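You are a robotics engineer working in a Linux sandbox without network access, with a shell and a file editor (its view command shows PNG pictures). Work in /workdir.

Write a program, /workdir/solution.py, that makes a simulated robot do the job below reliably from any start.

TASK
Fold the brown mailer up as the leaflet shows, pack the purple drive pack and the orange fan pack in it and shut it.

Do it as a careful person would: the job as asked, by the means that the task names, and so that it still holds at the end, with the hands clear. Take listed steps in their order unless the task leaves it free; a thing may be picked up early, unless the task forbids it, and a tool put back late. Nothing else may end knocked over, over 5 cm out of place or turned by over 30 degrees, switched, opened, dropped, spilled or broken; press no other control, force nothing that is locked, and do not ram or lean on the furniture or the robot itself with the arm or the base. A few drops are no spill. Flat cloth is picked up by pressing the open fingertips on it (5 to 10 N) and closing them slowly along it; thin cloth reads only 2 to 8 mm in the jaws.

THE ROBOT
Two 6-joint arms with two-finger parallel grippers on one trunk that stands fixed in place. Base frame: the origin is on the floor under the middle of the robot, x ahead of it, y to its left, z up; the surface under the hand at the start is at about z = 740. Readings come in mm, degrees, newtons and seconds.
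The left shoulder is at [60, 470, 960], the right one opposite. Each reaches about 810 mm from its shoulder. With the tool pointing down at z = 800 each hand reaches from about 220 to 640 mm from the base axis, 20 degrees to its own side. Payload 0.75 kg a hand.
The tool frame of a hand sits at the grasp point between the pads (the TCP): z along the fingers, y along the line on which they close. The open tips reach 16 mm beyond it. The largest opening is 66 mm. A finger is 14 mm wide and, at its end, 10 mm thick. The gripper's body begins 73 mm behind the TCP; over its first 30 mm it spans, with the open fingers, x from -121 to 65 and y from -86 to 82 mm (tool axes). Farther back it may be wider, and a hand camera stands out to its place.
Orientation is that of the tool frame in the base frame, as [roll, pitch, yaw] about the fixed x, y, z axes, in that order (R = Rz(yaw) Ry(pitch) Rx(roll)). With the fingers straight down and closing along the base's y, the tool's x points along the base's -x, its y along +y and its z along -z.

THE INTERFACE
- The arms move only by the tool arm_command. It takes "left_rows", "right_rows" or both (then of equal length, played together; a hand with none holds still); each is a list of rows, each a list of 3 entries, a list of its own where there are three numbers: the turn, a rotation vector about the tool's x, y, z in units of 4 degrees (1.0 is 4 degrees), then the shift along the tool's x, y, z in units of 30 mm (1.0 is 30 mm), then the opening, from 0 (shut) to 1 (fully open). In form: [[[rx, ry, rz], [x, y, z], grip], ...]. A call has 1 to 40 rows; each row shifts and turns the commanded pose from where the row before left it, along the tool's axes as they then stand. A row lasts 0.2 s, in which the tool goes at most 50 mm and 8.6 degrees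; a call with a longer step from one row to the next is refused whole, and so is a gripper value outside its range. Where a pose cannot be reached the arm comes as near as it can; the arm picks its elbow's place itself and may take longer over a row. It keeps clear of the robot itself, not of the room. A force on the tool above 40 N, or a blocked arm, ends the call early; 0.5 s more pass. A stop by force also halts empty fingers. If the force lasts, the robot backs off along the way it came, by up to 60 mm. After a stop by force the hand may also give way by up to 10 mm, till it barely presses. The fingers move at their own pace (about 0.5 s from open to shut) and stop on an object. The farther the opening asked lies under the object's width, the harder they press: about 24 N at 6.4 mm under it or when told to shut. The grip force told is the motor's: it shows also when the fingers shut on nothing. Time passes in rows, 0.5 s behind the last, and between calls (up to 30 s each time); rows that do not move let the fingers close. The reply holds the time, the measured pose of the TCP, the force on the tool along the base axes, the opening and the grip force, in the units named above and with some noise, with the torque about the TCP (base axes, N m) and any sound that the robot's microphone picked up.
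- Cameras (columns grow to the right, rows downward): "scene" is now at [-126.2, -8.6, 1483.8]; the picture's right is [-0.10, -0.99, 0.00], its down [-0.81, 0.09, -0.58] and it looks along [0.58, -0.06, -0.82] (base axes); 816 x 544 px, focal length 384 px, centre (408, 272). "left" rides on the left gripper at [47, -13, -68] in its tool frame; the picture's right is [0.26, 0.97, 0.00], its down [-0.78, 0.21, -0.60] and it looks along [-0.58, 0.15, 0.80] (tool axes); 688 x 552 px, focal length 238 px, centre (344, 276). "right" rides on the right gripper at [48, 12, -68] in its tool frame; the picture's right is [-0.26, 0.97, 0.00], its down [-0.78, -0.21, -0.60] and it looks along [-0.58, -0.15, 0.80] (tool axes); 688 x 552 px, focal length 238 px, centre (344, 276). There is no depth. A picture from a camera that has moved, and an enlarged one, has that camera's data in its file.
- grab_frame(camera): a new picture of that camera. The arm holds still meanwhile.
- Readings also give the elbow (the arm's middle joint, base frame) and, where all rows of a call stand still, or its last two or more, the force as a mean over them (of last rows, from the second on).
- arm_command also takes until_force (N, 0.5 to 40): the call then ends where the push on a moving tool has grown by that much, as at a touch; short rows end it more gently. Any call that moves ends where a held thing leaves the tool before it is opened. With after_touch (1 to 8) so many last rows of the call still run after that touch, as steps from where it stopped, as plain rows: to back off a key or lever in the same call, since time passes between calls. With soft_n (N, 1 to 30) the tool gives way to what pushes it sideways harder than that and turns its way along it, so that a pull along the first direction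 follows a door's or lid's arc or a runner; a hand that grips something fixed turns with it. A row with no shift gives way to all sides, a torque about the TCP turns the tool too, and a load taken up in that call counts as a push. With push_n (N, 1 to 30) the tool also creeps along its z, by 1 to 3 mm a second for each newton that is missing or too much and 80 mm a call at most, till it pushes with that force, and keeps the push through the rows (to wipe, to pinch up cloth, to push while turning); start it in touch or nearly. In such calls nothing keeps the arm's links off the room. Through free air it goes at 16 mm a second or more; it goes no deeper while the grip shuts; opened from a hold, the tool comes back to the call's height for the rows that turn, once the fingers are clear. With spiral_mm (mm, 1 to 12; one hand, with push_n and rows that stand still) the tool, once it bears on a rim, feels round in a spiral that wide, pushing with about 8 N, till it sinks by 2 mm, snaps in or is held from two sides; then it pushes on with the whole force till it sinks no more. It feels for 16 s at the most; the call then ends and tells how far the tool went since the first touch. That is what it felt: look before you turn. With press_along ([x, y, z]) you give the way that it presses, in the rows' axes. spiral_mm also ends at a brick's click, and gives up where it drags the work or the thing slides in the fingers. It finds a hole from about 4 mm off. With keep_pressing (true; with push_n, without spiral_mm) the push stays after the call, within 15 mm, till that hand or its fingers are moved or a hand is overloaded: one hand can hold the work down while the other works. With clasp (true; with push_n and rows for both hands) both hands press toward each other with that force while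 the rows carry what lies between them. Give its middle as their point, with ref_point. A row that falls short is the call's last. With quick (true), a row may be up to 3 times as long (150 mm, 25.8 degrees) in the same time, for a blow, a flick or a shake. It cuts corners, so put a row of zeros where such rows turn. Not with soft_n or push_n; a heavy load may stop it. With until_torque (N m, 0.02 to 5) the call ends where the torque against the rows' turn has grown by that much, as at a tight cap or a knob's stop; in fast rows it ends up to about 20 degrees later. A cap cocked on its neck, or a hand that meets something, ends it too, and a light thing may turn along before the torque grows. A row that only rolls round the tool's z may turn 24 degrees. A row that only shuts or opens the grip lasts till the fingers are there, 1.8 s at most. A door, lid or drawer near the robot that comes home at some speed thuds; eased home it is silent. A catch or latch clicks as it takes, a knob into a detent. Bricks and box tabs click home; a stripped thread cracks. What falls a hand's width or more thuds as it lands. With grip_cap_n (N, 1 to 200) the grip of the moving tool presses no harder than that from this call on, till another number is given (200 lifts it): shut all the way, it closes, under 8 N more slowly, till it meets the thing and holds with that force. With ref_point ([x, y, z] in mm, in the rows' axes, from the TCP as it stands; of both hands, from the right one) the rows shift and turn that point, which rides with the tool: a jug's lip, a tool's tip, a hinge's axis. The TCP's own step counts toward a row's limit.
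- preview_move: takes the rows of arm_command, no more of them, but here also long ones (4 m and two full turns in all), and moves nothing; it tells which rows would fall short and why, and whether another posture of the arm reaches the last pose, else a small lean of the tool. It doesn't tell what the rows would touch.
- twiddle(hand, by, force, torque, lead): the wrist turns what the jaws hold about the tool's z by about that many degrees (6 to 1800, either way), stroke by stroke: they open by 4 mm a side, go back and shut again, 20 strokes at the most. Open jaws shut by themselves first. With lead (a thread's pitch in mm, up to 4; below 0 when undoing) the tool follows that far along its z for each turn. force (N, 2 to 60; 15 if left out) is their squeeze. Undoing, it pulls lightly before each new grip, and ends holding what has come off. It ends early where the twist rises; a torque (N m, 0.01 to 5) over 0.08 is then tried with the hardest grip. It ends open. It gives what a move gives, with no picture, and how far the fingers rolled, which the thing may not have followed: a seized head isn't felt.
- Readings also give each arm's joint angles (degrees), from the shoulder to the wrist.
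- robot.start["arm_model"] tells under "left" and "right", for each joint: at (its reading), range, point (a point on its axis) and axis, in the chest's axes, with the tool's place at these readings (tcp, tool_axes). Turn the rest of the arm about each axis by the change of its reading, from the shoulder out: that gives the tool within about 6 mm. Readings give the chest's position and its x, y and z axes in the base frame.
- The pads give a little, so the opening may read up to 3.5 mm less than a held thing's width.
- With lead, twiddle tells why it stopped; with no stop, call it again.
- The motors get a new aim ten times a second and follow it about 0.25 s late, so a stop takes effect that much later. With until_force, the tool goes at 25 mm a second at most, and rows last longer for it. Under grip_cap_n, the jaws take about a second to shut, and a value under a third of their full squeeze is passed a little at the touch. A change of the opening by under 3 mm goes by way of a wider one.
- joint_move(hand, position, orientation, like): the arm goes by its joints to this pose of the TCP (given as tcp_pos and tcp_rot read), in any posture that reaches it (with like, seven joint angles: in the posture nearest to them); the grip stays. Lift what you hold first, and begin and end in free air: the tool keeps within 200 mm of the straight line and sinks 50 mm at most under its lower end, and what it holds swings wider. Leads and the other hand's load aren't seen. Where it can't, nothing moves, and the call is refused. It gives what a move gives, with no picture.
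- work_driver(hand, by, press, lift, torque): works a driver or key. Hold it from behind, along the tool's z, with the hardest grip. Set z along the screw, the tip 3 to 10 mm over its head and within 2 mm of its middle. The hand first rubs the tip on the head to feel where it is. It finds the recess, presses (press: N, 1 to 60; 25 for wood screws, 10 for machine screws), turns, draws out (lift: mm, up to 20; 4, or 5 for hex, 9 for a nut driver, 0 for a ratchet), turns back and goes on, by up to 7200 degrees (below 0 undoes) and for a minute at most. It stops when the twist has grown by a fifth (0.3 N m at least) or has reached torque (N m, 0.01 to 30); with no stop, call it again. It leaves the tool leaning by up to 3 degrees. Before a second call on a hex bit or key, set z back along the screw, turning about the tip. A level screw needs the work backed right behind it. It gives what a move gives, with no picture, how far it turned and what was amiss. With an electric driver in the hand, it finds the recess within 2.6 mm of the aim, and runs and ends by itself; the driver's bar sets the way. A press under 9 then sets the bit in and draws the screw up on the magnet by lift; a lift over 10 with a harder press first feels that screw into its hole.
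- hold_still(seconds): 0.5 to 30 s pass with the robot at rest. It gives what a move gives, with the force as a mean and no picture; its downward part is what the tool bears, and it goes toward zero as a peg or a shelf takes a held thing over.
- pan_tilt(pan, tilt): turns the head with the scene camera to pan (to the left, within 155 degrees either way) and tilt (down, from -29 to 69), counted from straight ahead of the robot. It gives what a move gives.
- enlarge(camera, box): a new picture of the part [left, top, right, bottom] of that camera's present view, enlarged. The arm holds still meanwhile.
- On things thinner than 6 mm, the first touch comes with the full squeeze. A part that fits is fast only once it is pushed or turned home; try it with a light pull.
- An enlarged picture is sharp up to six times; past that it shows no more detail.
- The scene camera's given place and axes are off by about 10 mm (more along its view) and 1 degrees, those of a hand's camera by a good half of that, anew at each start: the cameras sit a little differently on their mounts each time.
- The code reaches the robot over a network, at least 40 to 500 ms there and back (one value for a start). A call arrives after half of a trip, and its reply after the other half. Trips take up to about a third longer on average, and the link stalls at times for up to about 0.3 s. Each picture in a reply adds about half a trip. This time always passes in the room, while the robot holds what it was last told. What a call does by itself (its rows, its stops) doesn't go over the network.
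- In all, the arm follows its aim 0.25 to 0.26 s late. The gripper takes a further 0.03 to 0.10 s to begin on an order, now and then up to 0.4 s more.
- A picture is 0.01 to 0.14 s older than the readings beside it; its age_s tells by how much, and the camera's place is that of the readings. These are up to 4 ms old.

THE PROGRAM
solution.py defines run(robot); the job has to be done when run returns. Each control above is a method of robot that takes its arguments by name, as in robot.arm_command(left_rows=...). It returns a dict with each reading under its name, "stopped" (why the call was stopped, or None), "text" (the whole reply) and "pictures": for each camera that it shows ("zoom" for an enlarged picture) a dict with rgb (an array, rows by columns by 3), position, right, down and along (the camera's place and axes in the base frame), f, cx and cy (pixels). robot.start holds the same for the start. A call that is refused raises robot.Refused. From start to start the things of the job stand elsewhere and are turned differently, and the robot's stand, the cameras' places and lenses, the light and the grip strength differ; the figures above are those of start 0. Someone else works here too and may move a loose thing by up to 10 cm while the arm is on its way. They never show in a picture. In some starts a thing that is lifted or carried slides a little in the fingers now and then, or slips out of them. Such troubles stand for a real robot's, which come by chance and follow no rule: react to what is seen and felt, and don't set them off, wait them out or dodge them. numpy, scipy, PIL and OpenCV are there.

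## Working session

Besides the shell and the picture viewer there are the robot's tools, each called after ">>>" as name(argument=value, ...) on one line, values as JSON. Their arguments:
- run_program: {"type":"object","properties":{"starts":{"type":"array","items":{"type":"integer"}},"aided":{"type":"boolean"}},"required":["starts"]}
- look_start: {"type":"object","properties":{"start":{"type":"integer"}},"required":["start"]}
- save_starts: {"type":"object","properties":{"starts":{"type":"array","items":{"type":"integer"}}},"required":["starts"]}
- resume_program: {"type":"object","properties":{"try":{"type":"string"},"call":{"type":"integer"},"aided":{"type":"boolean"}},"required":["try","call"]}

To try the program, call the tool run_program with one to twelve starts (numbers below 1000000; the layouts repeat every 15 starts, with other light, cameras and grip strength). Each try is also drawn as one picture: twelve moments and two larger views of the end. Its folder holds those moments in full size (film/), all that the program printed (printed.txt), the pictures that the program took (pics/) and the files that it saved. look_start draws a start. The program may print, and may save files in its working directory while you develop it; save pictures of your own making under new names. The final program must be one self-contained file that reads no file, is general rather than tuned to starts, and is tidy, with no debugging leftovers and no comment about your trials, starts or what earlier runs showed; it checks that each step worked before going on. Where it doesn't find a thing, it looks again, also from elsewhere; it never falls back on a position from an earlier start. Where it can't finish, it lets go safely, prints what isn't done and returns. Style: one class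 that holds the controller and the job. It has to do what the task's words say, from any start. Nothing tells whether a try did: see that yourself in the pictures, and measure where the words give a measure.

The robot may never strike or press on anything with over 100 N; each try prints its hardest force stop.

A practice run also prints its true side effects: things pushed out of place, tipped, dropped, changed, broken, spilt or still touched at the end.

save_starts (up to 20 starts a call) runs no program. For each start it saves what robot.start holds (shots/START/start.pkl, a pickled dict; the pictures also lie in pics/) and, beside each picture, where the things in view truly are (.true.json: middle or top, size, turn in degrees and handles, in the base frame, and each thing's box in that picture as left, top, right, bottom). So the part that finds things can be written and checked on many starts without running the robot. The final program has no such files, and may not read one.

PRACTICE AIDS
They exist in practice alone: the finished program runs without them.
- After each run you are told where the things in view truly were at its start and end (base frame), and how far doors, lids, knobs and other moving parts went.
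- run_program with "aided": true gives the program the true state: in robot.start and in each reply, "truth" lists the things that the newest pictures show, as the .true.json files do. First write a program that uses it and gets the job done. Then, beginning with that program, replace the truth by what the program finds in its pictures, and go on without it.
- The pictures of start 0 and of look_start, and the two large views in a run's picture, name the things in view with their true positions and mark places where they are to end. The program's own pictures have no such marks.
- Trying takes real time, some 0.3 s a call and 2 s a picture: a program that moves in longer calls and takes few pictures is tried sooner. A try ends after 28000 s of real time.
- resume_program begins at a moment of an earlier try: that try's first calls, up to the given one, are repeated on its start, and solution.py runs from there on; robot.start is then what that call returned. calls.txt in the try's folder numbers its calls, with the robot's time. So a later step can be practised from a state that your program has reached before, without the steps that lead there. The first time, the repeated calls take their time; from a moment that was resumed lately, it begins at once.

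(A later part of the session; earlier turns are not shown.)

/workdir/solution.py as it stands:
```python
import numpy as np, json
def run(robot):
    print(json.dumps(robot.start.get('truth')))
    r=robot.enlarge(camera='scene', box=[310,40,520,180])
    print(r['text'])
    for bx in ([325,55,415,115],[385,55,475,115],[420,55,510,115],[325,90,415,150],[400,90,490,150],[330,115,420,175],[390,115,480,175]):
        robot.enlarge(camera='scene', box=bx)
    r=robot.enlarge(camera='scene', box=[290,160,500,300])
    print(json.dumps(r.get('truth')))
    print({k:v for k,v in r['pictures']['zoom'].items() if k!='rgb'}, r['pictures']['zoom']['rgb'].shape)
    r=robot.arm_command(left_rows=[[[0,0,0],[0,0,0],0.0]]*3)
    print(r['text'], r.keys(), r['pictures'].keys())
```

View /tmp/m.png

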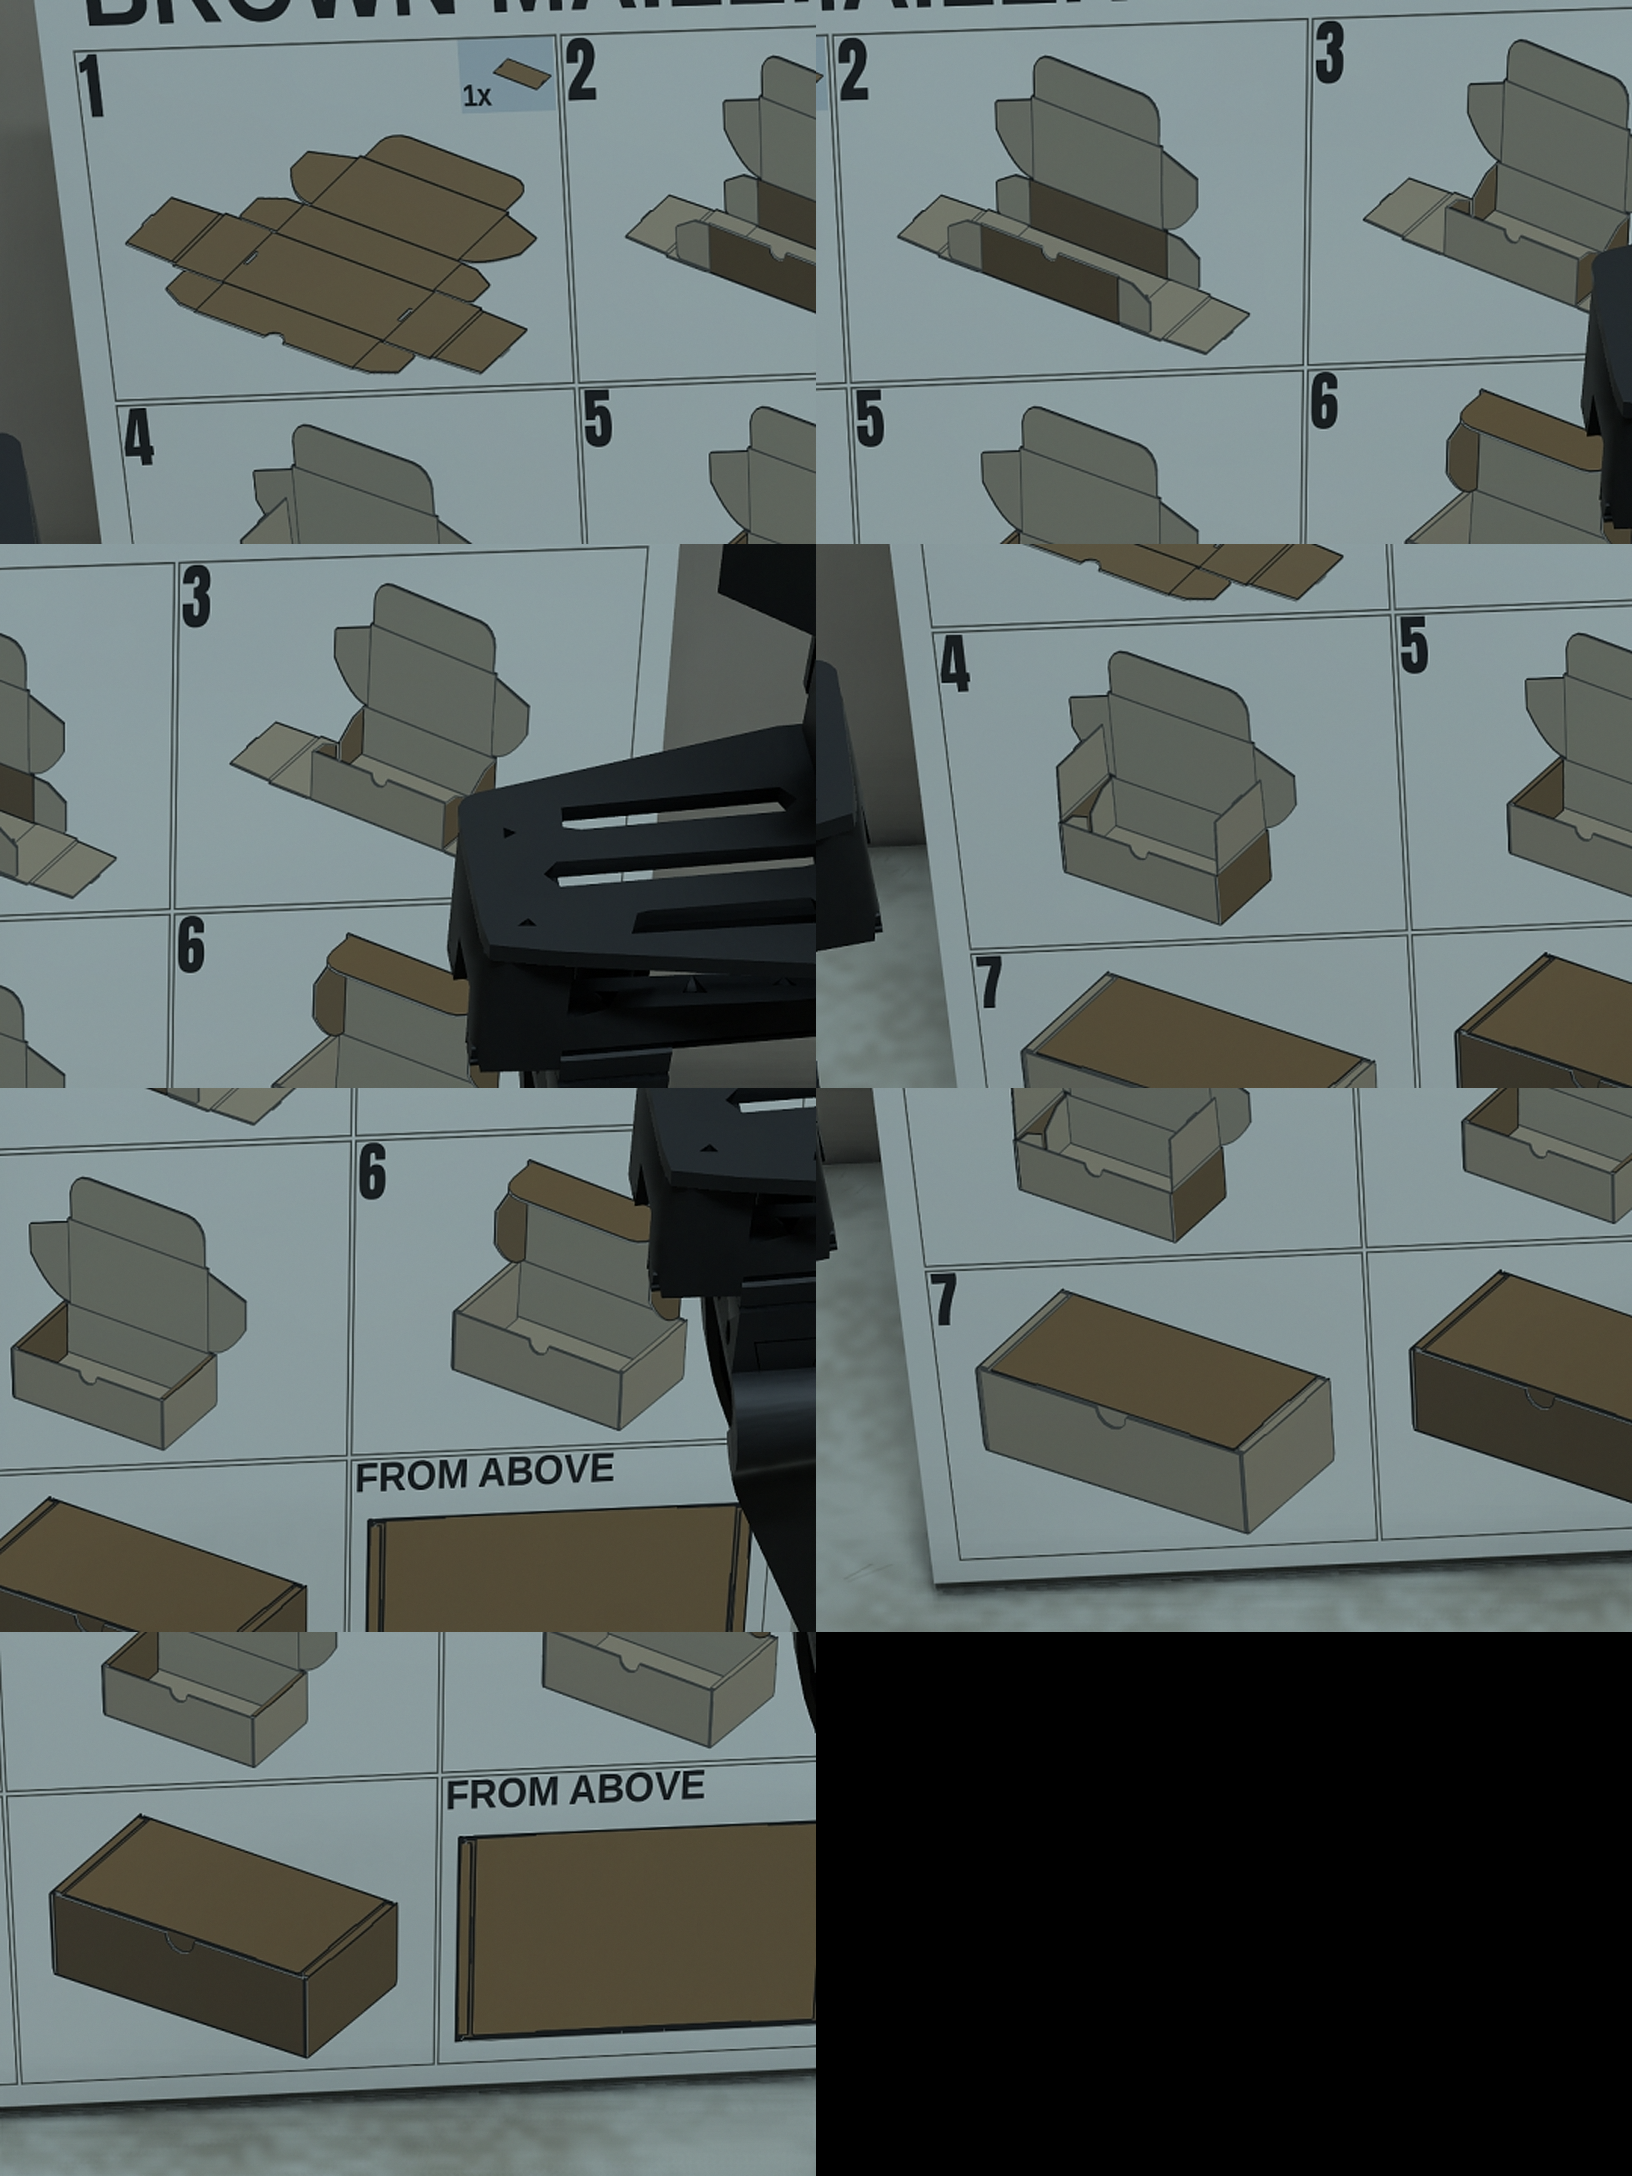

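View /workdir/runs/002_start1/pics/009_zoom.png

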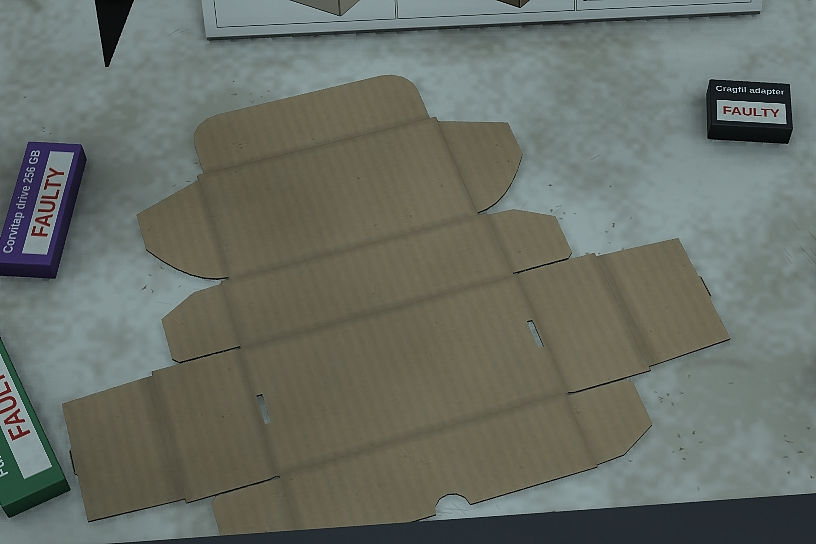

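View /workdir/runs/002_start1/film.png

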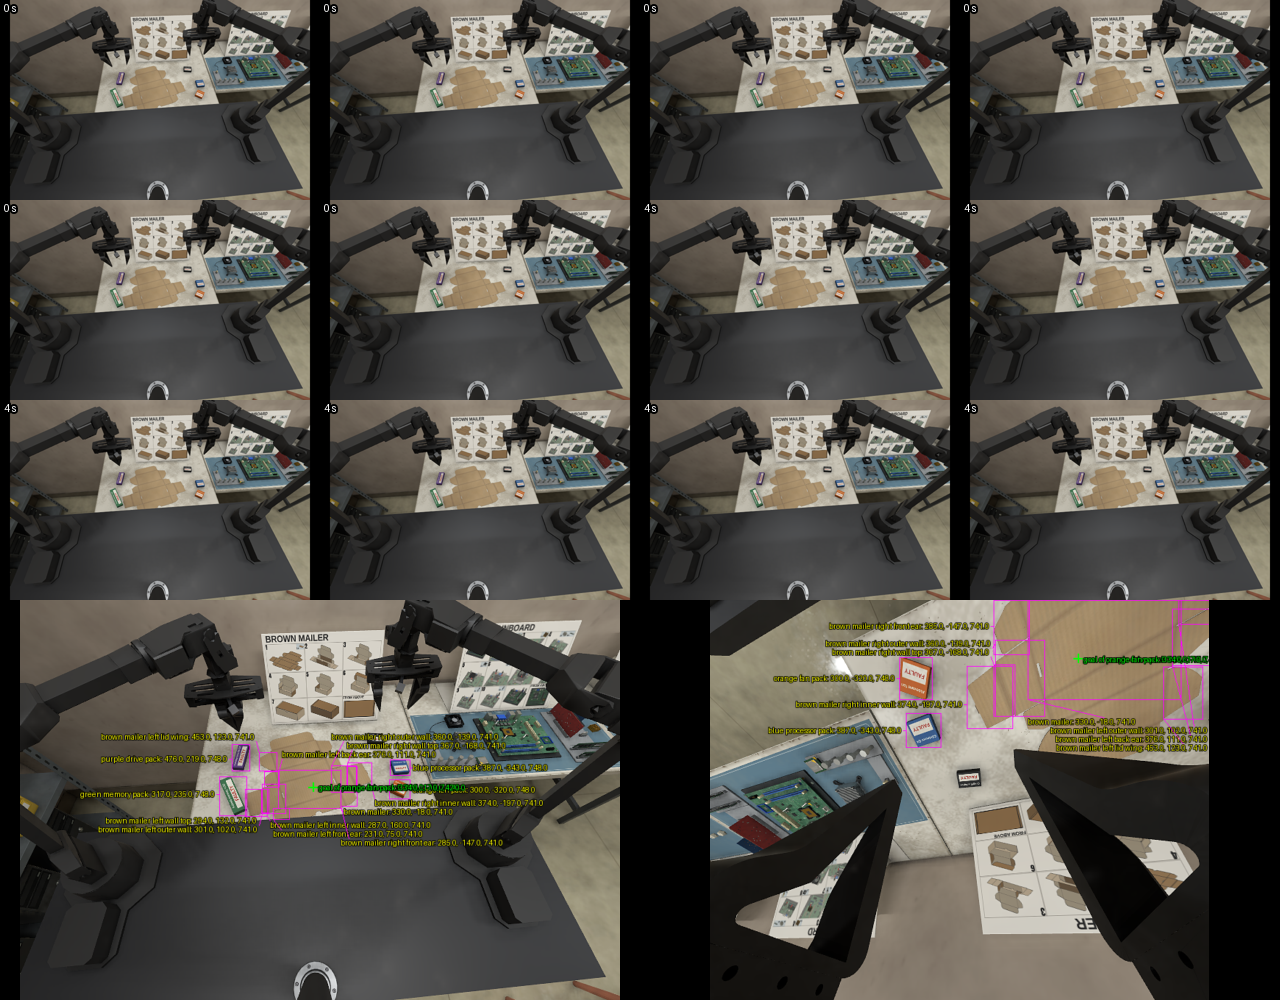

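```bash
cd /workdir; python3 -c "
import json,numpy as np
acc={}
for i in range(15):
    th={}
    for c in ['scene','left','right']:
        for t in json.load(open(f'shots/{i}/pics/000_{c}.true.json'))['things']:
            th[t['name']]=t
    m=th['brown mailer']; a=np.radians(m['yaw']+90); R=np.array([[np.cos(a),-np.sin(a),0],[np.sin(a),np.cos(a),0],[0,0,1]])
    c=np.array(m['centre'])
    for n,t in th.items():
        if 'pivot' in t:
            acc.setdefault(n,[]).append(np.r_[(np.array(t['centre'])-c)@R,(np.array(t['pivot'])-c)@R,np.array(t['axis'])@R,(np.array(t.get('handles',[c])[0])-c)@R,t['now']])
for n,v in sorted(acc.items()): print(n,len(v),np.round(np.mean(v,0),1), np.round(np.std(v,0).max(),1))
"; pip list 2>/dev/null
```

```text
brown mailer back wall 8 [76.6 -0.3  0.  48.3  0.1  0.  -0.  -1.   0.   0.   0.   0.   0. ] 0.5
brown mailer front wall 8 [-76.1   0.3   0.  -48.6   0.1   0.    0.    1.    0.    0.    0.    0.
   0. ] 0.4
brown mailer left back ear 9 [ 75.1 114.1   0.   77.3  93.1   0.    1.   -0.    0.   71.4 129.7   0.
   0. ] 0.5
brown mailer left front ear 10 [-74.2 114.5   0.  -76.7  93.5   0.    1.   -0.    0.  -70.7 129.9   0.
   0. ] 0.6
brown mailer left inner wall 10 [  0.5 183.7   0.    0.3 156.5   0.    1.   -0.    0.    0.6 203.7   0.
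   0. ] 0.7
brown mailer left lid wing 5 [153.  107.3   0.  151.4  86.9   0.    1.   -0.    0.  162.8 126.7   0.
   0. ] 0.5
brown mailer left outer wall 13 [  0.4 123.8   0.    0.4  95.8   0.    1.   -0.    0.    0.    0.    0.
   0. ] 0.6
brown mailer left wall top 11 [  0.6 154.    0.    0.6 151.7   0.    1.   -0.    0.    0.    0.    0.
   0. ] 0.6
brown mailer lid 6 [ 1.517e+02 -2.000e-01  0.000e+00  1.044e+02 -1.000e-01  0.000e+00
 -0.000e+00 -1.000e+00  0.000e+00  0.000e+00  0.000e+00  0.000e+00
  0.000e+00] 0.4
brown mailer right back ear 11 [  74.4 -114.4    0.    76.7  -93.7    0.    -1.     0.     0.    70.6
 -130.1    0.     0. ] 0.7
brown mailer right front ear 12 [ -75.1 -114.1    0.   -77.2  -93.1    0.    -1.     0.     0.   -71.4
 -129.5    0.     0. ] 0.6
brown mailer right inner wall 14 [  -0.5 -184.     0.    -0.4 -156.5    0.    -1.     0.     0.    -0.6
 -203.8    0.     0. ] 0.8
brown mailer right lid wing 9 [ 152.5 -108.5    0.   150.9  -88.     0.    -1.     0.     0.   162.1
 -128.     0.     0. ] 0.7
brown mailer right outer wall 14 [  -0.2 -124.     0.    -0.3  -95.7    0.    -1.     0.     0.     0.
    0.     0.     0. ] 0.5
brown mailer right wall top 14 [  -0.5 -154.2    0.    -0.5 -151.8    0.    -1.     0.     0.     0.
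    0.     0.     0. ] 0.6
brown mailer tuck flap 3 [224.2  -0.8   0.  199.1  -0.6   0.   -0.   -1.    0.  240.8  -0.7   0.
   0. ] 0.5
```

```bash
cd /workdir; which gcc g++ cc clang; python3 -c "
import cv2,scipy,numpy;print(cv2.__version__,scipy.__version__,numpy.__version__)
try:
  import matplotlib;print('mpl')
except Exception as e: print(e)
"; mkdir -p dev; cat > dev/lib0.py <<'E'
import numpy as np, json, pickle
from scipy.spatial.transform import Rotation as Rot
np.set_printoptions(precision=1,suppress=True,linewidth=160)
def rpy(a): return Rot.from_euler('xyz',a,degrees=True).as_matrix()
def unit(v): v=np.array(v,float); return v/np.linalg.norm(v)
def frame(z,y):
    z=unit(z); y=np.array(y,float); y=unit(y-z*(y@z)); return np.c_[np.cross(y,z),y,z]
def rv(R): return Rot.from_matrix(R).as_rotvec(degrees=True)
class Bot:
    def __init__(s,robot):
        s.robot=robot; s.r=robot.start
        s.cmd={h:s.pose(h) for h in('left','right')}
        s.grip={h:float(np.clip(s.r[h+'_gripper_width']/66,0,1)) for h in('left','right')}
        s.log=[]
    def pose(s,h): return np.array(s.r[h+'_tcp_pos'],float),rpy(s.r[h+'_tcp_rot'])
    def rows(s,h,p,R,g,n):
        p0,R0=s.cmd[h]; w=rv(R0.T@R)/n; out=[]
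        Rk=R0; st=Rot.from_rotvec(w,degrees=True).as_matrix()
        for k in range(n):
            out.append([list(w/4),list(Rk.T@(p-p0)/n/30),g]); Rk=Rk@st
        return out
    def move(s,step=25,n=None,**tg):
        kw={k:tg.pop(k) for k in list(tg) if k not in('left','right')}
        T={}
        m=1
        for h,t in tg.items():
            p=np.array(t[0],float) if t[0] is not None else s.cmd[h][0]
            R=t[1] if len(t)>1 and t[1] is not None else s.cmd[h][1]
            g=t[2] if len(t)>2 else s.grip[h]
            T[h]=(p,R,g)
            m=max(m,np.linalg.norm(p-s.cmd[h][0])/step,np.linalg.norm(rv(s.cmd[h][1].T@R))/8)
        n=n or int(np.ceil(m))
        rows={h+'_rows':s.rows(h,*T[h],n) for h in T}
        s.r=s.robot.arm_command(**rows,**kw)
        for h in T: s.cmd[h]=T[h][:2]; s.grip[h]=T[h][2]
        s.show(T)
        return s.r
    def show(s,hs):
        for h in hs:
            p,R=s.pose(h)
            print(f"t{s.r['time']:.1f} {h[0]} cmd",s.cmd[h][0],'err',p-s.cmd[h][0],rv(R@s.cmd[h][1].T),'F',np.array(s.r[h+'_contact_force']),'w',s.r[h+'_gripper_width'],'q',np.array(s.r[h+'_joint angles']),s.r['stopped'] or '')
    def zoom(s,p,half,cam='scene'):
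        c=s.robot.start['pictures'].get(cam) if not hasattr(s,'cam') else s.cam
        d=np.array(p)-c['position']; z=d@c['along']
        u=c['cx']+c['f']*(d@c['right'])/z; v=c['cy']+c['f']*(d@c['down'])/z; w=c['f']*half/z
        r=s.robot.enlarge(camera=cam,box=[int(u-w*1.5),int(v-w),int(u+w*1.5),int(v+w)])
        return r
E
cat dev/lib0.py > solution.py; cat >> solution.py <<'E'
def run(robot):
    b=Bot(robot)
    b.move(right=([350,-330,1000],))
    P=np.array([330,60,1000.])
    for z,y in (([0,-1,0],[1,0,0]),):
        R=frame([0,-1,-.3],[1,0,0])
        b.move(left=(P,R,1.0))
        b.zoom(P+[0,70,20],130)
        b.zoom(P,50)
        b.move(left=(P,R,0.0))
        b.zoom(P,50)
        R=frame([0,-1,-.3],[.6,0,.8])
        b.move(left=(P,R,0.0))
        b.zoom(P+[0,70,20],130)
        b.zoom(P,50)
        robot.grab_frame(camera='left')
    for i in range(3):
        b.move(left=(None,),n=2)
    for i in range(6):
        b.move(left=(b.cmd['left'][0]+[0,0,-2],),n=1)
    for i in range(6):
        b.move(left=(b.cmd['left'][0]+[0,0,2],),n=1)
    for i in range(6):
        b.move(left=(b.cmd['left'][0]+[2,0,0],),n=1)
    for i in range(6):
        b.move(left=(b.cmd['left'][0]+[-2,0,0],),n=1)
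    print(robot.preview_move(left_rows=[[[0,0,0],[0,0,10],0.0]])['text'])
E
```

```text
4.12.0 1.16.1 2.3.5
No module named 'matplotlib'which: no gcc in (/usr/local/sbin:/usr/local/bin:/usr/sbin:/usr/bin:/sbin:/bin)
which: no g++ in (/usr/local/sbin:/usr/local/bin:/usr/sbin:/usr/bin:/sbin:/bin)
which: no cc in (/usr/local/sbin:/usr/local/bin:/usr/sbin:/usr/bin:/sbin:/bin)
which: no clang in (/usr/local/sbin:/usr/local/bin:/usr/sbin:/usr/bin:/sbin:/bin)
```

>>> run_program(starts=[1], aided=true)

```text
start 1: the program ran to its end; ended at 35 s after 38 calls; force stops 0; side effects: none; picture: runs/003_start1/film.png
truly, at the start (base frame, mm): brown mailer middle [330.0, -18.0, 741.0], turned -76.0 degrees; purple drive pack middle [476.0, 219.0, 748.0], turned -8.0 degrees; brown mailer inside top [334.0, -17.0, 742.0], turned -76.0 degrees; orange fan pack middle [300.0, -320.0, 748.0], turned -124.0 degrees; brown mailer left wall top middle [294.0, 132.0, 741.0], turned to -0.0 degrees (shut 90.0, open 0.0); brown mailer left inner wall middle [287.0, 160.0, 741.0], turned to -0.0 degrees (shut 90.0, open 0.0); brown mailer left outer wall middle [301.0, 102.0, 741.0], turned to -0.0 degrees (shut 90.0, open 0.0); brown mailer left back ear middle [376.0, 111.0, 741.0], turned to 0.0 degrees (shut 90.0, open 0.0); green memory pack middle [317.0, 235.0, 748.0], turned 24.0 degrees; brown mailer right inner wall middle [374.0, -197.0, 741.0], turned to -0.0 degrees (shut 90.0, open 0.0); brown mailer right wall top middle [367.0, -168.0, 741.0], turned to -0.0 degrees (shut 90.0, open 0.0); brown mailer left front ear middle [231.0, 75.0, 741.0], turned to -0.0 degrees (shut 90.0, open 0.0); blue processor pack middle [387.0, -343.0,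 748.0], turned -88.0 degrees; brown mailer right outer wall middle [360.0, -139.0, 741.0], turned to -0.0 degrees (shut 90.0, open 0.0); brown mailer left lid wing middle [453.0, 123.0, 741.0], turned to 0.0 degrees (shut 90.0, open 0.0); brown mailer right front ear middle [285.0, -147.0, 741.0], turned to -0.0 degrees (shut 90.0, open 0.0)
truly, at the end (base frame, mm): brown mailer middle [330.0, -18.0, 741.0], turned -76.0 degrees; purple drive pack middle [476.0, 219.0, 748.0], turned -8.0 degrees; brown mailer inside top [334.0, -17.0, 742.0], turned -76.0 degrees; orange fan pack middle [300.0, -320.0, 748.0], turned -124.0 degrees; blue processor pack middle [387.0, -343.0, 748.0], turned -88.0 degrees; thumb nut middle [386.0, -477.0, 766.0], turned -90.0 degrees; brown mailer left outer wall middle [301.0, 102.0, 741.0], turned to -0.0 degrees (shut 90.0, open 0.0); brown mailer left back ear middle [376.0, 111.0, 741.0], turned to 0.0 degrees (shut 90.0, open 0.0); brown mailer left wall top middle [294.0, 132.0, 741.0], turned to -0.0 degrees (shut 90.0, open 0.0); brown mailer back wall middle [405.0, 0.0, 741.0], turned to -0.0 degrees (shut 90.0, open 0.0); brown mailer left front ear middle [231.0, 75.0, 741.0], turned to -0.0 degrees (shut 90.0, open 0.0); brown mailer left inner wall middle [287.0, 160.0, 741.0], turned to -0.0 degrees (shut 90.0, open 0.0); thumb nut middle [386.0, -513.0, 766.0], turned -90.0 degrees; brown mailer front wall middle [256.0, -36.0, 741.0], turned to 0.0 degrees (shut 90.0, open 0.0); brown mailer right inner wall middle [374.0, -197.0, 741.0], turned to -0.0 degrees (shut 90.0, open 0.0); brown mailer left lid wing middle [453.0, 123.0, 741.0], turned to 0.0 degrees (shut 90.0, open 0.0)
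truly, parts that move: brown mailer left wall top turns from 90 (shut) to 0 (open) degrees: -0 at the start, -0 to -0 on the way, -0 at the end; brown mailer left inner wall turns from 90 (shut) to 0 (open) degrees: -0 at the start, -0 to -0 on the way, -0 at the end; brown mailer left outer wall turns from 90 (shut) to 0 (open) degrees: -0 at the start, -0 to -0 on the way, -0 at the end; brown mailer left back ear turns from 90 (shut) to 0 (open) degrees: 0 at the start, 0 to 0 on the way, 0 at the end; brown mailer right inner wall turns from 90 (shut) to 0 (open) degrees: -0 at the start, -0 to -0 on the way, -0 at the end; brown mailer right wall top turns from 90 (shut) to 0 (open) degrees: -0 at the start, -0 to -0 on the way, -0 at the end; brown mailer left front ear turns from 90 (shut) to 0 (open) degrees: -0 at the start, -0 to -0 on the way, -0 at the end; brown mailer right outer wall turns from 90 (shut) to 0 (open) degrees: -0 at the start, -0 to -0 on the way, -0 at the end
49.5 -175.6] 
t20.4 l cmd [330.  60. 992.] err [-1.1  0.3  7. ] [0.5 2.4 0.2] F [-1.8  1.   0.1] w 0.0 q [  38.9   10.4    0.   117.9  100.2   49.5 -175.6] 
t21.3 l cmd [330.  60. 994.] err [-1.4  0.5  4.2] [0.8 2.9 0.1] F [-2.7  2.5 -1.1] w 0.0 q [  38.9   10.4    0.   117.8   99.7   49.5 -174.8] 
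t22.1 l cmd [330.  60. 996.] err [-1.6  0.6  2. ] [1.  3.1 0. ] F [-2.   1.6 -0.3] w 0.0 q [  38.9   10.4    0.   117.8   99.4   49.5 -174.3] 
t23.0 l cmd [330.  60. 998.] err [-1.7  0.6  0. ] [ 1.1  3.3 -0. ] F [-1.9  1.1 -1.8] w 0.0 q [  38.9   10.4    0.   117.7   99.1   49.5 -173.9] 
t23.9 l cmd [ 330.   60. 1000.] err [-1.5  0.5 -1.9] [1.2 3.5 0.1] F [-1.   0.7 -1. ] w 0.0 q [  38.9   10.4    0.   117.5   98.8   49.4 -173.4] 
t24.8 l cmd [ 332.   60. 1000.] err [-1.9  0.1  0.4] [1.1 3.3 0.1] F [-2.   0.7 -0.5] w 0.0 q [  38.8   10.4    0.   117.1   98.5   49.4 -173.1] 
t25.6 l cmd [ 334.   60. 1000.] err [-1.6  0.9  1.7] [1.2 3.1 0.2] F [-2.   1.4 -0.7] w 0.0 q [  38.6   10.4    0.   116.9   98.3   49.4 -173. ] 
t26.5 l cmd [ 336.   60. 1000.] err [-1.6  0.7  3.7] [1.  2.8 0.3] F [-3.   1.4 -0.7] w 0.0 q [  38.4   10.4    0.   116.4   98.    49.4 -172.7] 
t27.4 l cmd [ 338.   60. 1000.] err [-2.1  0.6  5.1] [0.9 2.7 0.3] F [-3.2  2.2 -1. ] w 0.0 q [  38.3   10.4    0.   116.2   98.    49.5 -172.7] 
t28.3 l cmd [ 340.   60. 1000.] err [-2.   0.6  7.5] [0.7 2.4 0.3] F [-2.6  2.3  0.4] w 0.0 q [  38.1   10.4    0.   115.8   97.7   49.7 -172.6] 
t29.1 l cmd [ 342.   60. 1000.] err [-2.9  0.6  7.5] [0.6 2.3 0.2] F [-3.4  2.   0.6] w 0.0 q [  37.9   10.6    0.   115.6   97.7   49.8 -172.6] 
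t30.0 l cmd [ 340.   60. 1000.] err [-0.4  0.7  7.7] [0.6 2.3 0.2] F [-1.3  0.8  0.3] w 0.0 q [  37.9   10.6    0.   115.5   97.6   49.8 -172.5] 
t30.9 l cmd [ 338.   60. 1000.] err [1.6 0.6 7.7] [0.6 2.3 0.2] F [0.3 0.1 0.9] w 0.0 q [  37.9   10.6    0.   115.5   97.6   49.8 -172.5] 
t31.8 l cmd [ 336.   60. 1000.] err [3.2 0.1 8. ] [0.5 2.4 0.3] F [ 1.5 -1.   0.8] w 0.0 q [  38.    10.6    0.   115.5   97.8   49.8 -172.6] 
t32.6 l cmd [ 334.   60. 1000.] err [ 2.6 -0.3  5.9] [0.6 2.7 0.2] F [ 1.9 -1.6  0.6] w 0.0 q [  38.2   10.6    0.   115.9   98.1   49.8 -172.7] 
t33.5 l cmd [ 332.   60. 1000.] err [ 3.2 -0.9  5.2] [0.7 2.7 0.1] F [ 1.6 -1.1  0.3] w 0.0 q [  38.4   10.6    0.   116.1   98.3   49.7 -172.8] 
t34.4 l cmd [ 330.   60. 1000.] err [ 3.9 -0.7  3.3] [0.9 3.  0.1] F [ 2.9 -1.2 -0.4] w 0.0 q [  38.6   10.6    0.   116.4   98.4   49.5 -172.9] 
every row is in reach
```

```bash
cd /workdir; head -18 runs/003_start1/printed.txt; cat > dev/mont.py <<'E'
import sys,glob
from PIL import Image,ImageDraw
# mont.py cols scale files...
cols=int(sys.argv[1]); sc=float(sys.argv[2]); fs=sys.argv[3:]
ims=[Image.open(f).convert('RGB') for f in fs]
w=int(max(i.width for i in ims)*sc); h=int(max(i.height for i in ims)*sc)
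W=Image.new('RGB',(w*cols,h*((len(ims)+cols-1)//cols)))
for j,(f,i) in enumerate(zip(fs,ims)):
    i=i.resize((int(i.width*sc),int(i.height*sc)),Image.LANCZOS); ImageDraw.Draw(i).text((3,3),f.split('/')[-1][:-4],fill=(255,0,255))
    W.paste(i,((j%cols)*w,(j//cols)*h))
W.save('/tmp/m.png')
E
python3 dev/mont.py 2 1 runs/003_start1/pics/00[1-9]*.png
```

```text
t1.7 r cmd [ 350. -330. 1000.] err [ 1.8  0.4 -4.6] [-0.3  0.8 -0.2] F [4.  1.5 0.2] w 66.3 q [ 25.7  -4.3   0.  107.6   0.   78.3  25.7] 
t5.2 l cmd [ 330.   60. 1000.] err [-2.4  1.9  2. ] [0.4 0.  0.1] F [-3.6  2.3  0.8] w 66.1 q [  39.1    9.5    0.   118.7  100.9   49.  -126.2] 
t7.0 l cmd [ 330.   60. 1000.] err [-1.5  1.7  2. ] [-0.  -0.3  0.1] F [-3.2  2.3  1.4] w 0.0 q [  39.     9.8    0.   118.5  101.4   49.3 -127. ] 
t9.3 l cmd [ 330.   60. 1000.] err [-2.1  1.5  2.2] [-0.   2.7  0.6] F [-2.3  2.3  0.1] w 0.0 q [  39.     9.8    0.   118.4  101.    49.5 -175.6] 
t11.2 l cmd [ 330.   60. 1000.] err [-1.9  1.4  2.3] [0.  2.4 0.5] F [-2.6  1.3 -0.8] w 0.0 q [  39.     9.9    0.   118.3  100.8   49.5 -175.7] 
t12.3 l cmd [ 330.   60. 1000.] err [-1.7  1.3  2.5] [0.  2.4 0.5] F [-2.2  1.7  0.4] w 0.0 q [  39.     9.9    0.   118.3  100.8   49.5 -175.7] 
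t13.4 l cmd [ 330.   60. 1000.] err [-1.8  1.1  2.4] [0.1 2.4 0.4] F [-2.3  0.3 -0.1] w 0.0 q [  39.     9.9    0.   118.2  100.8   49.5 -175.7] 
t14.2 l cmd [330.  60. 998.] err [-2.2  1.4  3.8] [0.4 2.4 0.2] F [-3.8  1.9  0.2] w 0.0 q [  38.9    9.9    0.   118.2  100.3   49.5 -175.4] 
t15.1 l cmd [330.  60. 996.] err [-1.8  1.2  5.9] [0.3 2.3 0.3] F [-2.6  2.2  1. ] w 0.0 q [  38.9    9.9    0.   118.1  100.4   49.5 -175.4] 
t16.0 l cmd [330.  60. 994.] err [-1.3  0.7  6.7] [0.3 2.3 0.3] F [-2.2  0.8  1.8] w 0.0 q [  38.9   10.1    0.   118.1  100.5   49.5 -175.7] 
t16.9 l cmd [330.  60. 992.] err [-1.2  0.5  7.3] [0.5 2.6 0.2] F [-2.9  1.2  0.5] w 0.0 q [  38.9   10.3    0.   118.   100.4   49.5 -175.5] 
t17.7 l cmd [330.  60. 990.] err [-1.2  0.4  9.3] [0.5 2.5 0.2] F [-1.9  1.5 -0.3] w 0.0 q [  38.9   10.4    0.   118.   100.3   49.5 -175.5] 
t18.6 l cmd [330.  60. 988.] err [-1.1  0.3 11.2] [0.5 2.4 0.2] F [-2.7  2.3  1.2] w 0.0 q [  38.9   10.4    0.   118.   100.3   49.5 -175.6] 
t19.5 l cmd [330.  60. 990.] err [-1.   0.3  9.2] [0.5 2.4 0.2] F [-1.8  0.6 -0.1] w 0.0 q [  38.9   10.4    0.   118.   100.3   49.5 -175.6] 
t20.4 l cmd [330.  60. 992.] err [-1.1  0.3  7. ] [0.5 2.4 0.2] F [-1.8  1.   0.1] w 0.0 q [  38.9   10.4    0.   117.9  100.2   49.5 -175.6] 
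t21.3 l cmd [330.  60. 994.] err [-1.4  0.5  4.2] [0.8 2.9 0.1] F [-2.7  2.5 -1.1] w 0.0 q [  38.9   10.4    0.   117.8   99.7   49.5 -174.8] 
t22.1 l cmd [330.  60. 996.] err [-1.6  0.6  2. ] [1.  3.1 0. ] F [-2.   1.6 -0.3] w 0.0 q [  38.9   10.4    0.   117.8   99.4   49.5 -174.3] 
t23.0 l cmd [330.  60. 998.] err [-1.7  0.6  0. ] [ 1.1  3.3 -0. ] F [-1.9  1.1 -1.8] w 0.0 q [  38.9   10.4    0.   117.7   99.1   49.5 -173.9] 
```

View /tmp/m.png

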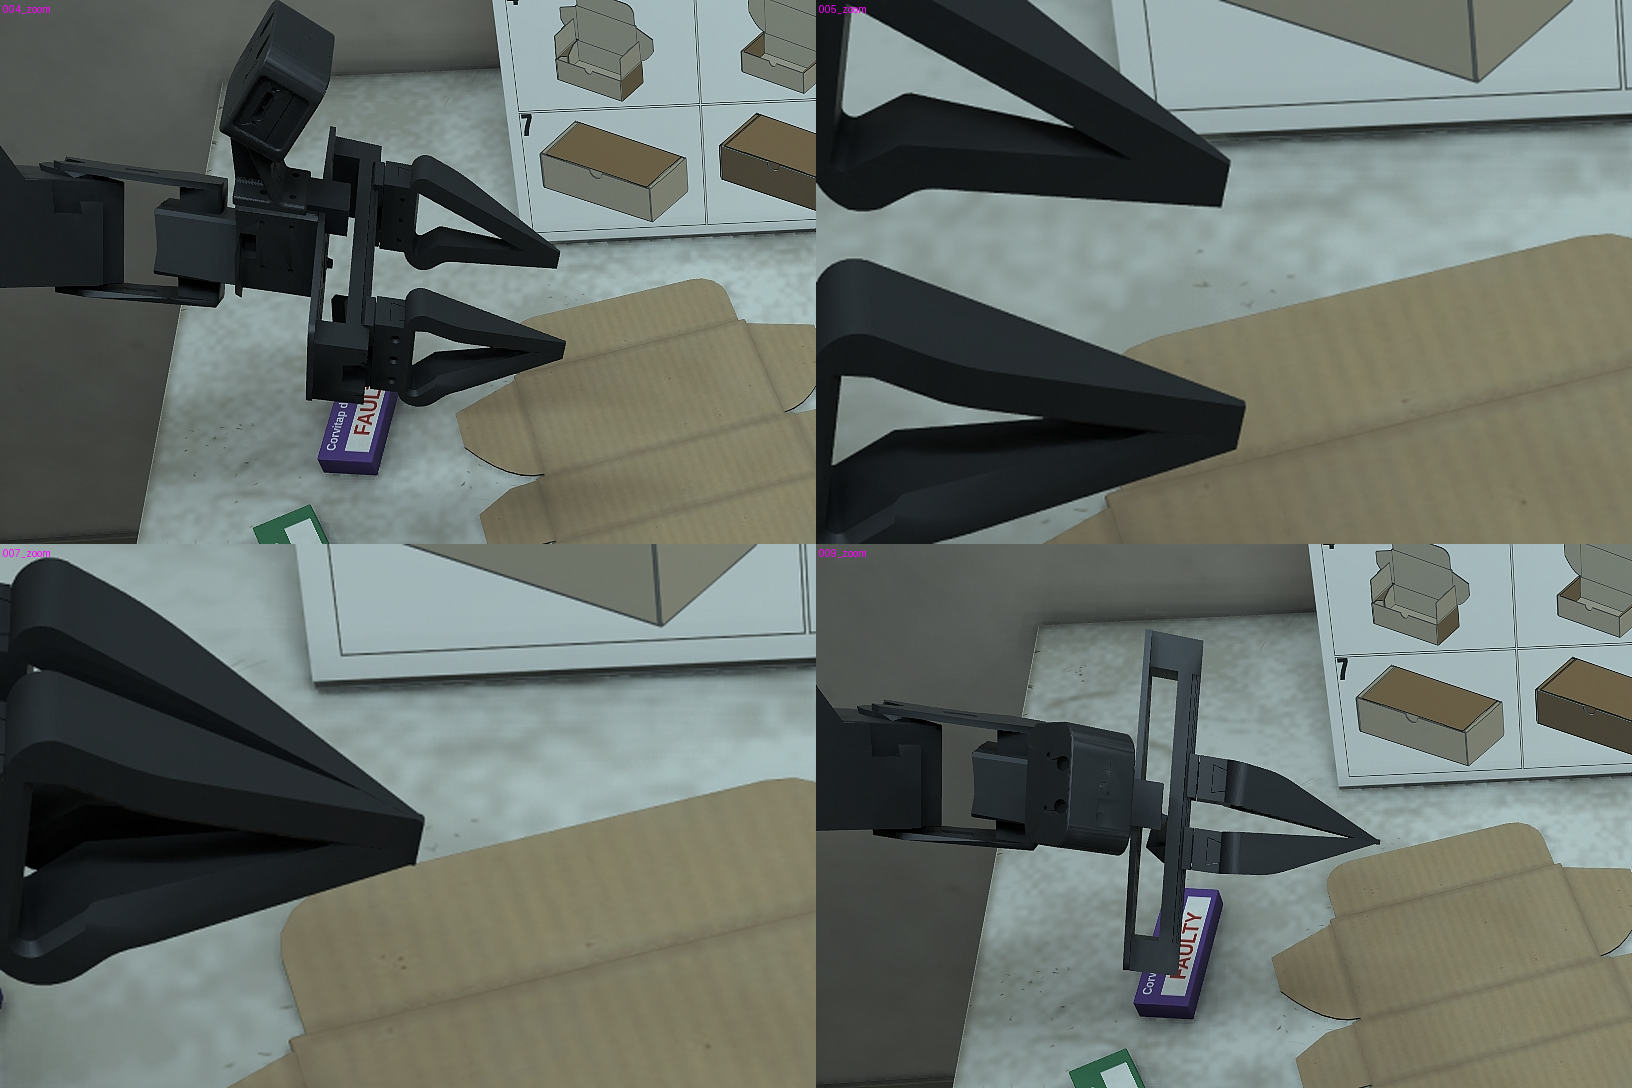

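```bash
cd /workdir; cat > dev/lib0.py <<'E'
import numpy as np, json, pickle
from scipy.spatial.transform import Rotation as Rot
np.set_printoptions(precision=1,suppress=True,linewidth=160)
def rpy(a): return Rot.from_euler('xyz',a,degrees=True).as_matrix()
def unit(v): v=np.array(v,float); return v/np.linalg.norm(v)
def frame(z,y):
    z=unit(z); y=np.array(y,float); y=unit(y-z*(y@z)); return np.c_[np.cross(y,z),y,z]
def rv(R): return Rot.from_matrix(R).as_rotvec(degrees=True)
def rot(ax,a): return Rot.from_rotvec(unit(ax)*a,degrees=True).as_matrix()
def sd(a): return np.sin(np.radians(a))
def cd(a): return np.cos(np.radians(a))
SHORT={'front wall':'F','back wall':'B','lid':'lid','tuck flap':'tuck'}
for sn,sl in(('left','L'),('right','R')):
    for n,k in(('front ear','fe'),('back ear','be'),('outer wall','o'),('wall top','t'),('inner wall','i'),('lid wing','w')): SHORT[sn+' '+n]=sl+k
LOG=open('log.txt','w')
def log(*a): print(*a,file=LOG,flush=True)
class Bot:
    """Poses are of the closed fingertips (16 mm beyond the TCP), in the mailer frame."""
    def __init__(s,robot):
        s.robot=robot; s.r=robot.start
        s.cmd={h:s.pose(h) for h in('left','right')}
        s.grip={h:float(np.clip(s.r[h+'_gripper_width']/66,0,1)) for h in('left','right')}
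        s.cam=robot.grab_frame(camera='scene'); s.r=s.cam; s.cam=s.cam['pictures']['scene']
        s.O=np.array([350,0,740.]); s.M=np.eye(3); s.locate(); s.np=0
    def locate(s):
        for t in s.r.get('truth',[]):
            if t['name']=='brown mailer':
                s.O=np.array([t['centre'][0],t['centre'][1],740.]); s.M=rot([0,0,1],t['yaw']+90)
    def pose(s,h): return np.array(s.r[h+'_tcp_pos'],float),rpy(s.r[h+'_tcp_rot'])
    def tom(s,p,R): return s.M.T@(p+16*R[:,2]-s.O),s.M.T@R
    def tow(s,p,R): R=s.M@R; return s.O+s.M@np.array(p,float)-16*R[:,2],R
    def tip(s,h): return s.tom(*s.pose(h))
    def aim(s,h): return s.tom(*s.cmd[h])
    def go(s,step=25,n=None,left=None,right=None,**kw):
        """left/right: list of (p,R,g) waypoints or a single one"""
        W={h:(w if isinstance(w,list) else [w]) for h,w in(('left',left),('right',right)) if w is not None}
        K=max(len(w) for w in W.values()); rows={h:[] for h in W}
        for k in range(K):
            T={}; m=1
            for h,w in W.items():
                t=w[min(k,len(w)-1)]; p0,R0=s.aim(h)
                p=p0 if t[0] is None else t[0]; R=t[1] if len(t)>1 and t[1] is not None else R0
                T[h]=(*s.tow(p,R),t[2] if len(t)>2 else s.grip[h])
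                m=max(m,np.linalg.norm(T[h][0]-s.cmd[h][0])/step,np.linalg.norm(rv(s.cmd[h][1].T@T[h][1]))/8)
            m=n or int(np.ceil(m-1e-6))
            for h,(p,R,g) in T.items():
                p0,Rk=s.cmd[h]; w=rv(Rk.T@R)/m; st=Rot.from_rotvec(w,degrees=True).as_matrix()
                for _ in range(m):
                    rows[h].append([list(w/4),list(Rk.T@(p-p0)/m/30),float(g)]); Rk=Rk@st
                s.cmd[h]=(p,R); s.grip[h]=g
        N=len(next(iter(rows.values())))
        for a in range(0,N,40):
            s.r=s.robot.arm_command(**{h+'_rows':r[a:a+40] for h,r in rows.items()},**kw)
            if s.r['stopped']:
                for h in W: s.cmd[h]=s.pose(h)
                break
        s.show(W); return s.r
    def show(s,hs):
        for h in hs:
            p,R=s.tip(h); pc,Rc=s.aim(h)
            log(f"t{s.r['time']:.0f} {h[0]} cmd",pc,'at',p,rv(R@Rc.T),'F',s.M.T@np.array(s.r[h+'_contact_force']),'w',s.r[h+'_gripper_width'],'q',np.round(s.r[h+'_joint angles']).astype(int)[[0,1,3,4,5,6]],s.r['stopped'] or '',*[l for l in s.r['text'].split('\n') if 'sound' in l or 'heard' in l or 'short' in l])
        s.state()
    def state(s):
        o=[]
        for t in s.r.get('truth',[]):
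            if t['name']=='brown mailer': o.insert(0,f"base{s.M.T@(np.array(t['centre'])-s.O)} yaw{t['yaw']:.0f} tilt{t['tilt']}")
            elif 'now' in t and abs(t['now'])>0: o.append(f"{SHORT[t['name'][13:]]}={t['now']:.0f}")
        log('     ',' '.join(o))
    def zoom(s,p=(30,0,30),half=170):
        c=s.cam
        d=s.O+s.M@np.array(p,float)-c['position']; z=d@c['along']
        u=c['cx']+c['f']*(d@c['right'])/z; v=c['cy']+c['f']*(d@c['down'])/z; w=c['f']*half/z
        s.r=s.robot.enlarge(camera='scene',box=[int(u-w*1.5),int(v-w),int(u+w*1.5),int(v+w)])
        log('  zoom'); s.state()
    def see(s,h):
        s.r=s.robot.grab_frame(camera=h); log('  see',h); s.state()
def down(az,tilt,roll=0):
    """Tool pointing down, leaning so that the fingers point toward azimuth az; roll 0: closing line horizontal, camera box on the far/upper side."""
    d=np.array([cd(az),sd(az),0]); z=d*sd(tilt)-np.array([0,0,cd(tilt)])
    return frame(z,[-sd(az),cd(az),0])@rot([0,0,1],roll)
E
cat dev/lib0.py > solution.py; cat >> solution.py <<'E'
def run(robot):
    b=Bot(robot)
    Rr=down(90,30); Rl=down(-90,25,-90)
    log(Rl)
    b.go(right=([0,-30,120],Rr,0),left=([0,235,120],Rl,0))
    b.go(right=([0,-30,15],),left=([0,235,15],))
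    b.zoom()
    for z in(5,-5,-15):
        b.go(right=([0,-30,z],),left=([0,235,max(z,-8)],))
    b.go(right=([0,-30,-22],))
    b.zoom((0,210,10),55); b.see('left')
    b.go(left=([0,205,-8],),step=5)
    b.zoom((0,210,10),55)
    b.go(left=([0,190,-8],),step=5)
    b.zoom((0,210,10),55)
    b.go(left=([0,185,25],),step=5)
    b.zoom()
    b.go(left=([0,150,45],),step=5)
    b.zoom()
    b.go(left=([0,95,50],),step=5)
    b.zoom()
    b.go(left=([0,170,60],),step=10)
    b.zoom()
    b.r=robot.hold_still(seconds=10); b.state()
E
sed -i 's/^def log(\*a).*/def log(*a): print(*a,file=LOG,flush=True)/' solution.py
```

```text
(no output)
```

>>> run_program(starts=[10], aided=true)

```text
start 10: the program ran to its end; ended at 35 s after 23 calls; force stops 1, the hardest at 40 N; side effects: return box is still touched; picture: runs/004_start10/film.png
truly, at the start (base frame, mm): brown mailer middle [392.0, 6.0, 741.0], turned -96.0 degrees; purple drive pack middle [620.0, 278.0, 748.0], turned 66.0 degrees; brown mailer inside top [396.0, 6.0, 742.0], turned -96.0 degrees; orange fan pack middle [399.0, -386.0, 748.0], turned 79.0 degrees; brown mailer right front ear middle [306.0, -100.0, 741.0], turned to -0.0 degrees (shut 90.0, open 0.0); brown mailer right wall top middle [376.0, -147.0, 741.0], turned to -0.0 degrees (shut 90.0, open 0.0); brown mailer right inner wall middle [373.0, -177.0, 741.0], turned to -0.0 degrees (shut 90.0, open 0.0); brown mailer right outer wall middle [379.0, -117.0, 741.0], turned to -0.0 degrees (shut 90.0, open 0.0); brown mailer right back ear middle [455.0, -115.0, 741.0], turned to 0.0 degrees (shut 90.0, open 0.0); brown mailer front wall middle [316.0, 14.0, 741.0], turned to 0.0 degrees (shut 90.0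, open 0.0); brown mailer back wall middle [468.0, -2.0, 741.0], turned to -0.0 degrees (shut 90.0, open 0.0); brown mailer right lid wing middle [533.0, -117.0, 741.0], turned to 0.0 degrees (shut 90.0, open 0.0); brown mailer lid middle [543.0, -10.0, 741.0], turned to -0.0 degrees (shut 90.0, open 0.0); brown mailer left front ear middle [330.0, 128.0, 741.0], turned to -0.0 degrees (shut 90.0, open 0.0); brown mailer left outer wall middle [405.0, 130.0, 741.0], turned to -0.0 degrees (shut 90.0, open 0.0); black adapter pack middle [603.0, -237.0, 748.0], turned -55.0 degrees
truly, at the end (base frame, mm): brown mailer middle [396.0, 11.0, 741.0], turned -96.0 degrees; purple drive pack middle [620.0, 278.0, 748.0], turned 66.0 degrees; brown mailer inside top [400.0, 10.0, 742.0], turned -96.0 degrees; orange fan pack middle [399.0, -386.0, 748.0], turned 79.0 degrees; brown mailer left inner wall middle [415.0, 193.0, 741.0], turned to 0.0 degrees (shut 90.0, open 0.0); brown mailer left wall top middle [412.0, 164.0, 741.0], turned to -0.0 degrees (shut 90.0, open 0.0); brown mailer back wall middle [472.0, 3.0, 741.0], turned to -0.0 degrees (shut 90.0, open 0.0); brown mailer right outer wall middle [383.0, -113.0, 741.0], turned to 0.1 degrees (shut 90.0, open 0.0); brown mailer front wall middle [320.0, 18.0, 741.0], turned to 0.1 degrees (shut 90.0, open 0.0); brown mailer left outer wall middle [408.0, 134.0, 741.0], turned to 0.0 degrees (shut 90.0, open 0.0); brown mailer right back ear middle [458.0, -111.0, 741.0], turned to 0.0 degrees (shut 90.0, open 0.0); brown mailer right front ear middle [309.0, -95.0, 741.0], turned to 0.0 degrees (shut 90.0, open 0.0); brown mailer right wall top middle [380.0, -143.0, 741.0], turned to -0.0 degrees (shut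 90.0, open 0.0); brown mailer left front ear middle [333.0, 132.0, 741.0], turned to 0.0 degrees (shut 90.0, open 0.0); green memory pack middle [445.0, 276.0, 748.0], turned -12.0 degrees; brown mailer left back ear middle [482.0, 117.0, 741.0], turned to 0.0 degrees (shut 90.0, open 0.0)
truly, parts that move: brown mailer right front ear turns from 90 (shut) to 0 (open) degrees: -0 at the start, -0 to -0 on the way, 0 at the end; brown mailer right wall top turns from 90 (shut) to 0 (open) degrees: -0 at the start, -0 to -0 on the way, -0 at the end; brown mailer right inner wall turns from 90 (shut) to 0 (open) degrees: -0 at the start, -0 to -0 on the way, -0 at the end; brown mailer right outer wall turns from 90 (shut) to 0 (open) degrees: -0 at the start, -0 to 0.1 on the way, 0.1 at the end; brown mailer right back ear turns from 90 (shut) to 0 (open) degrees: 0 at the start, 0 to 0 on the way, 0 at the end; brown mailer front wall turns from 90 (shut) to 0 (open) degrees: 0 at the start, 0 to 0.1 on the way, 0.1 at the end; brown mailer back wall turns from 90 (shut) to 0 (open) degrees: -0 at the start, -0 to -0 on the way, -0 at the end; brown mailer right lid wing turns from 90 (shut) to 0 (open) degrees: 0 at the start, 0 to 0 on the way, 0 at the end
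```

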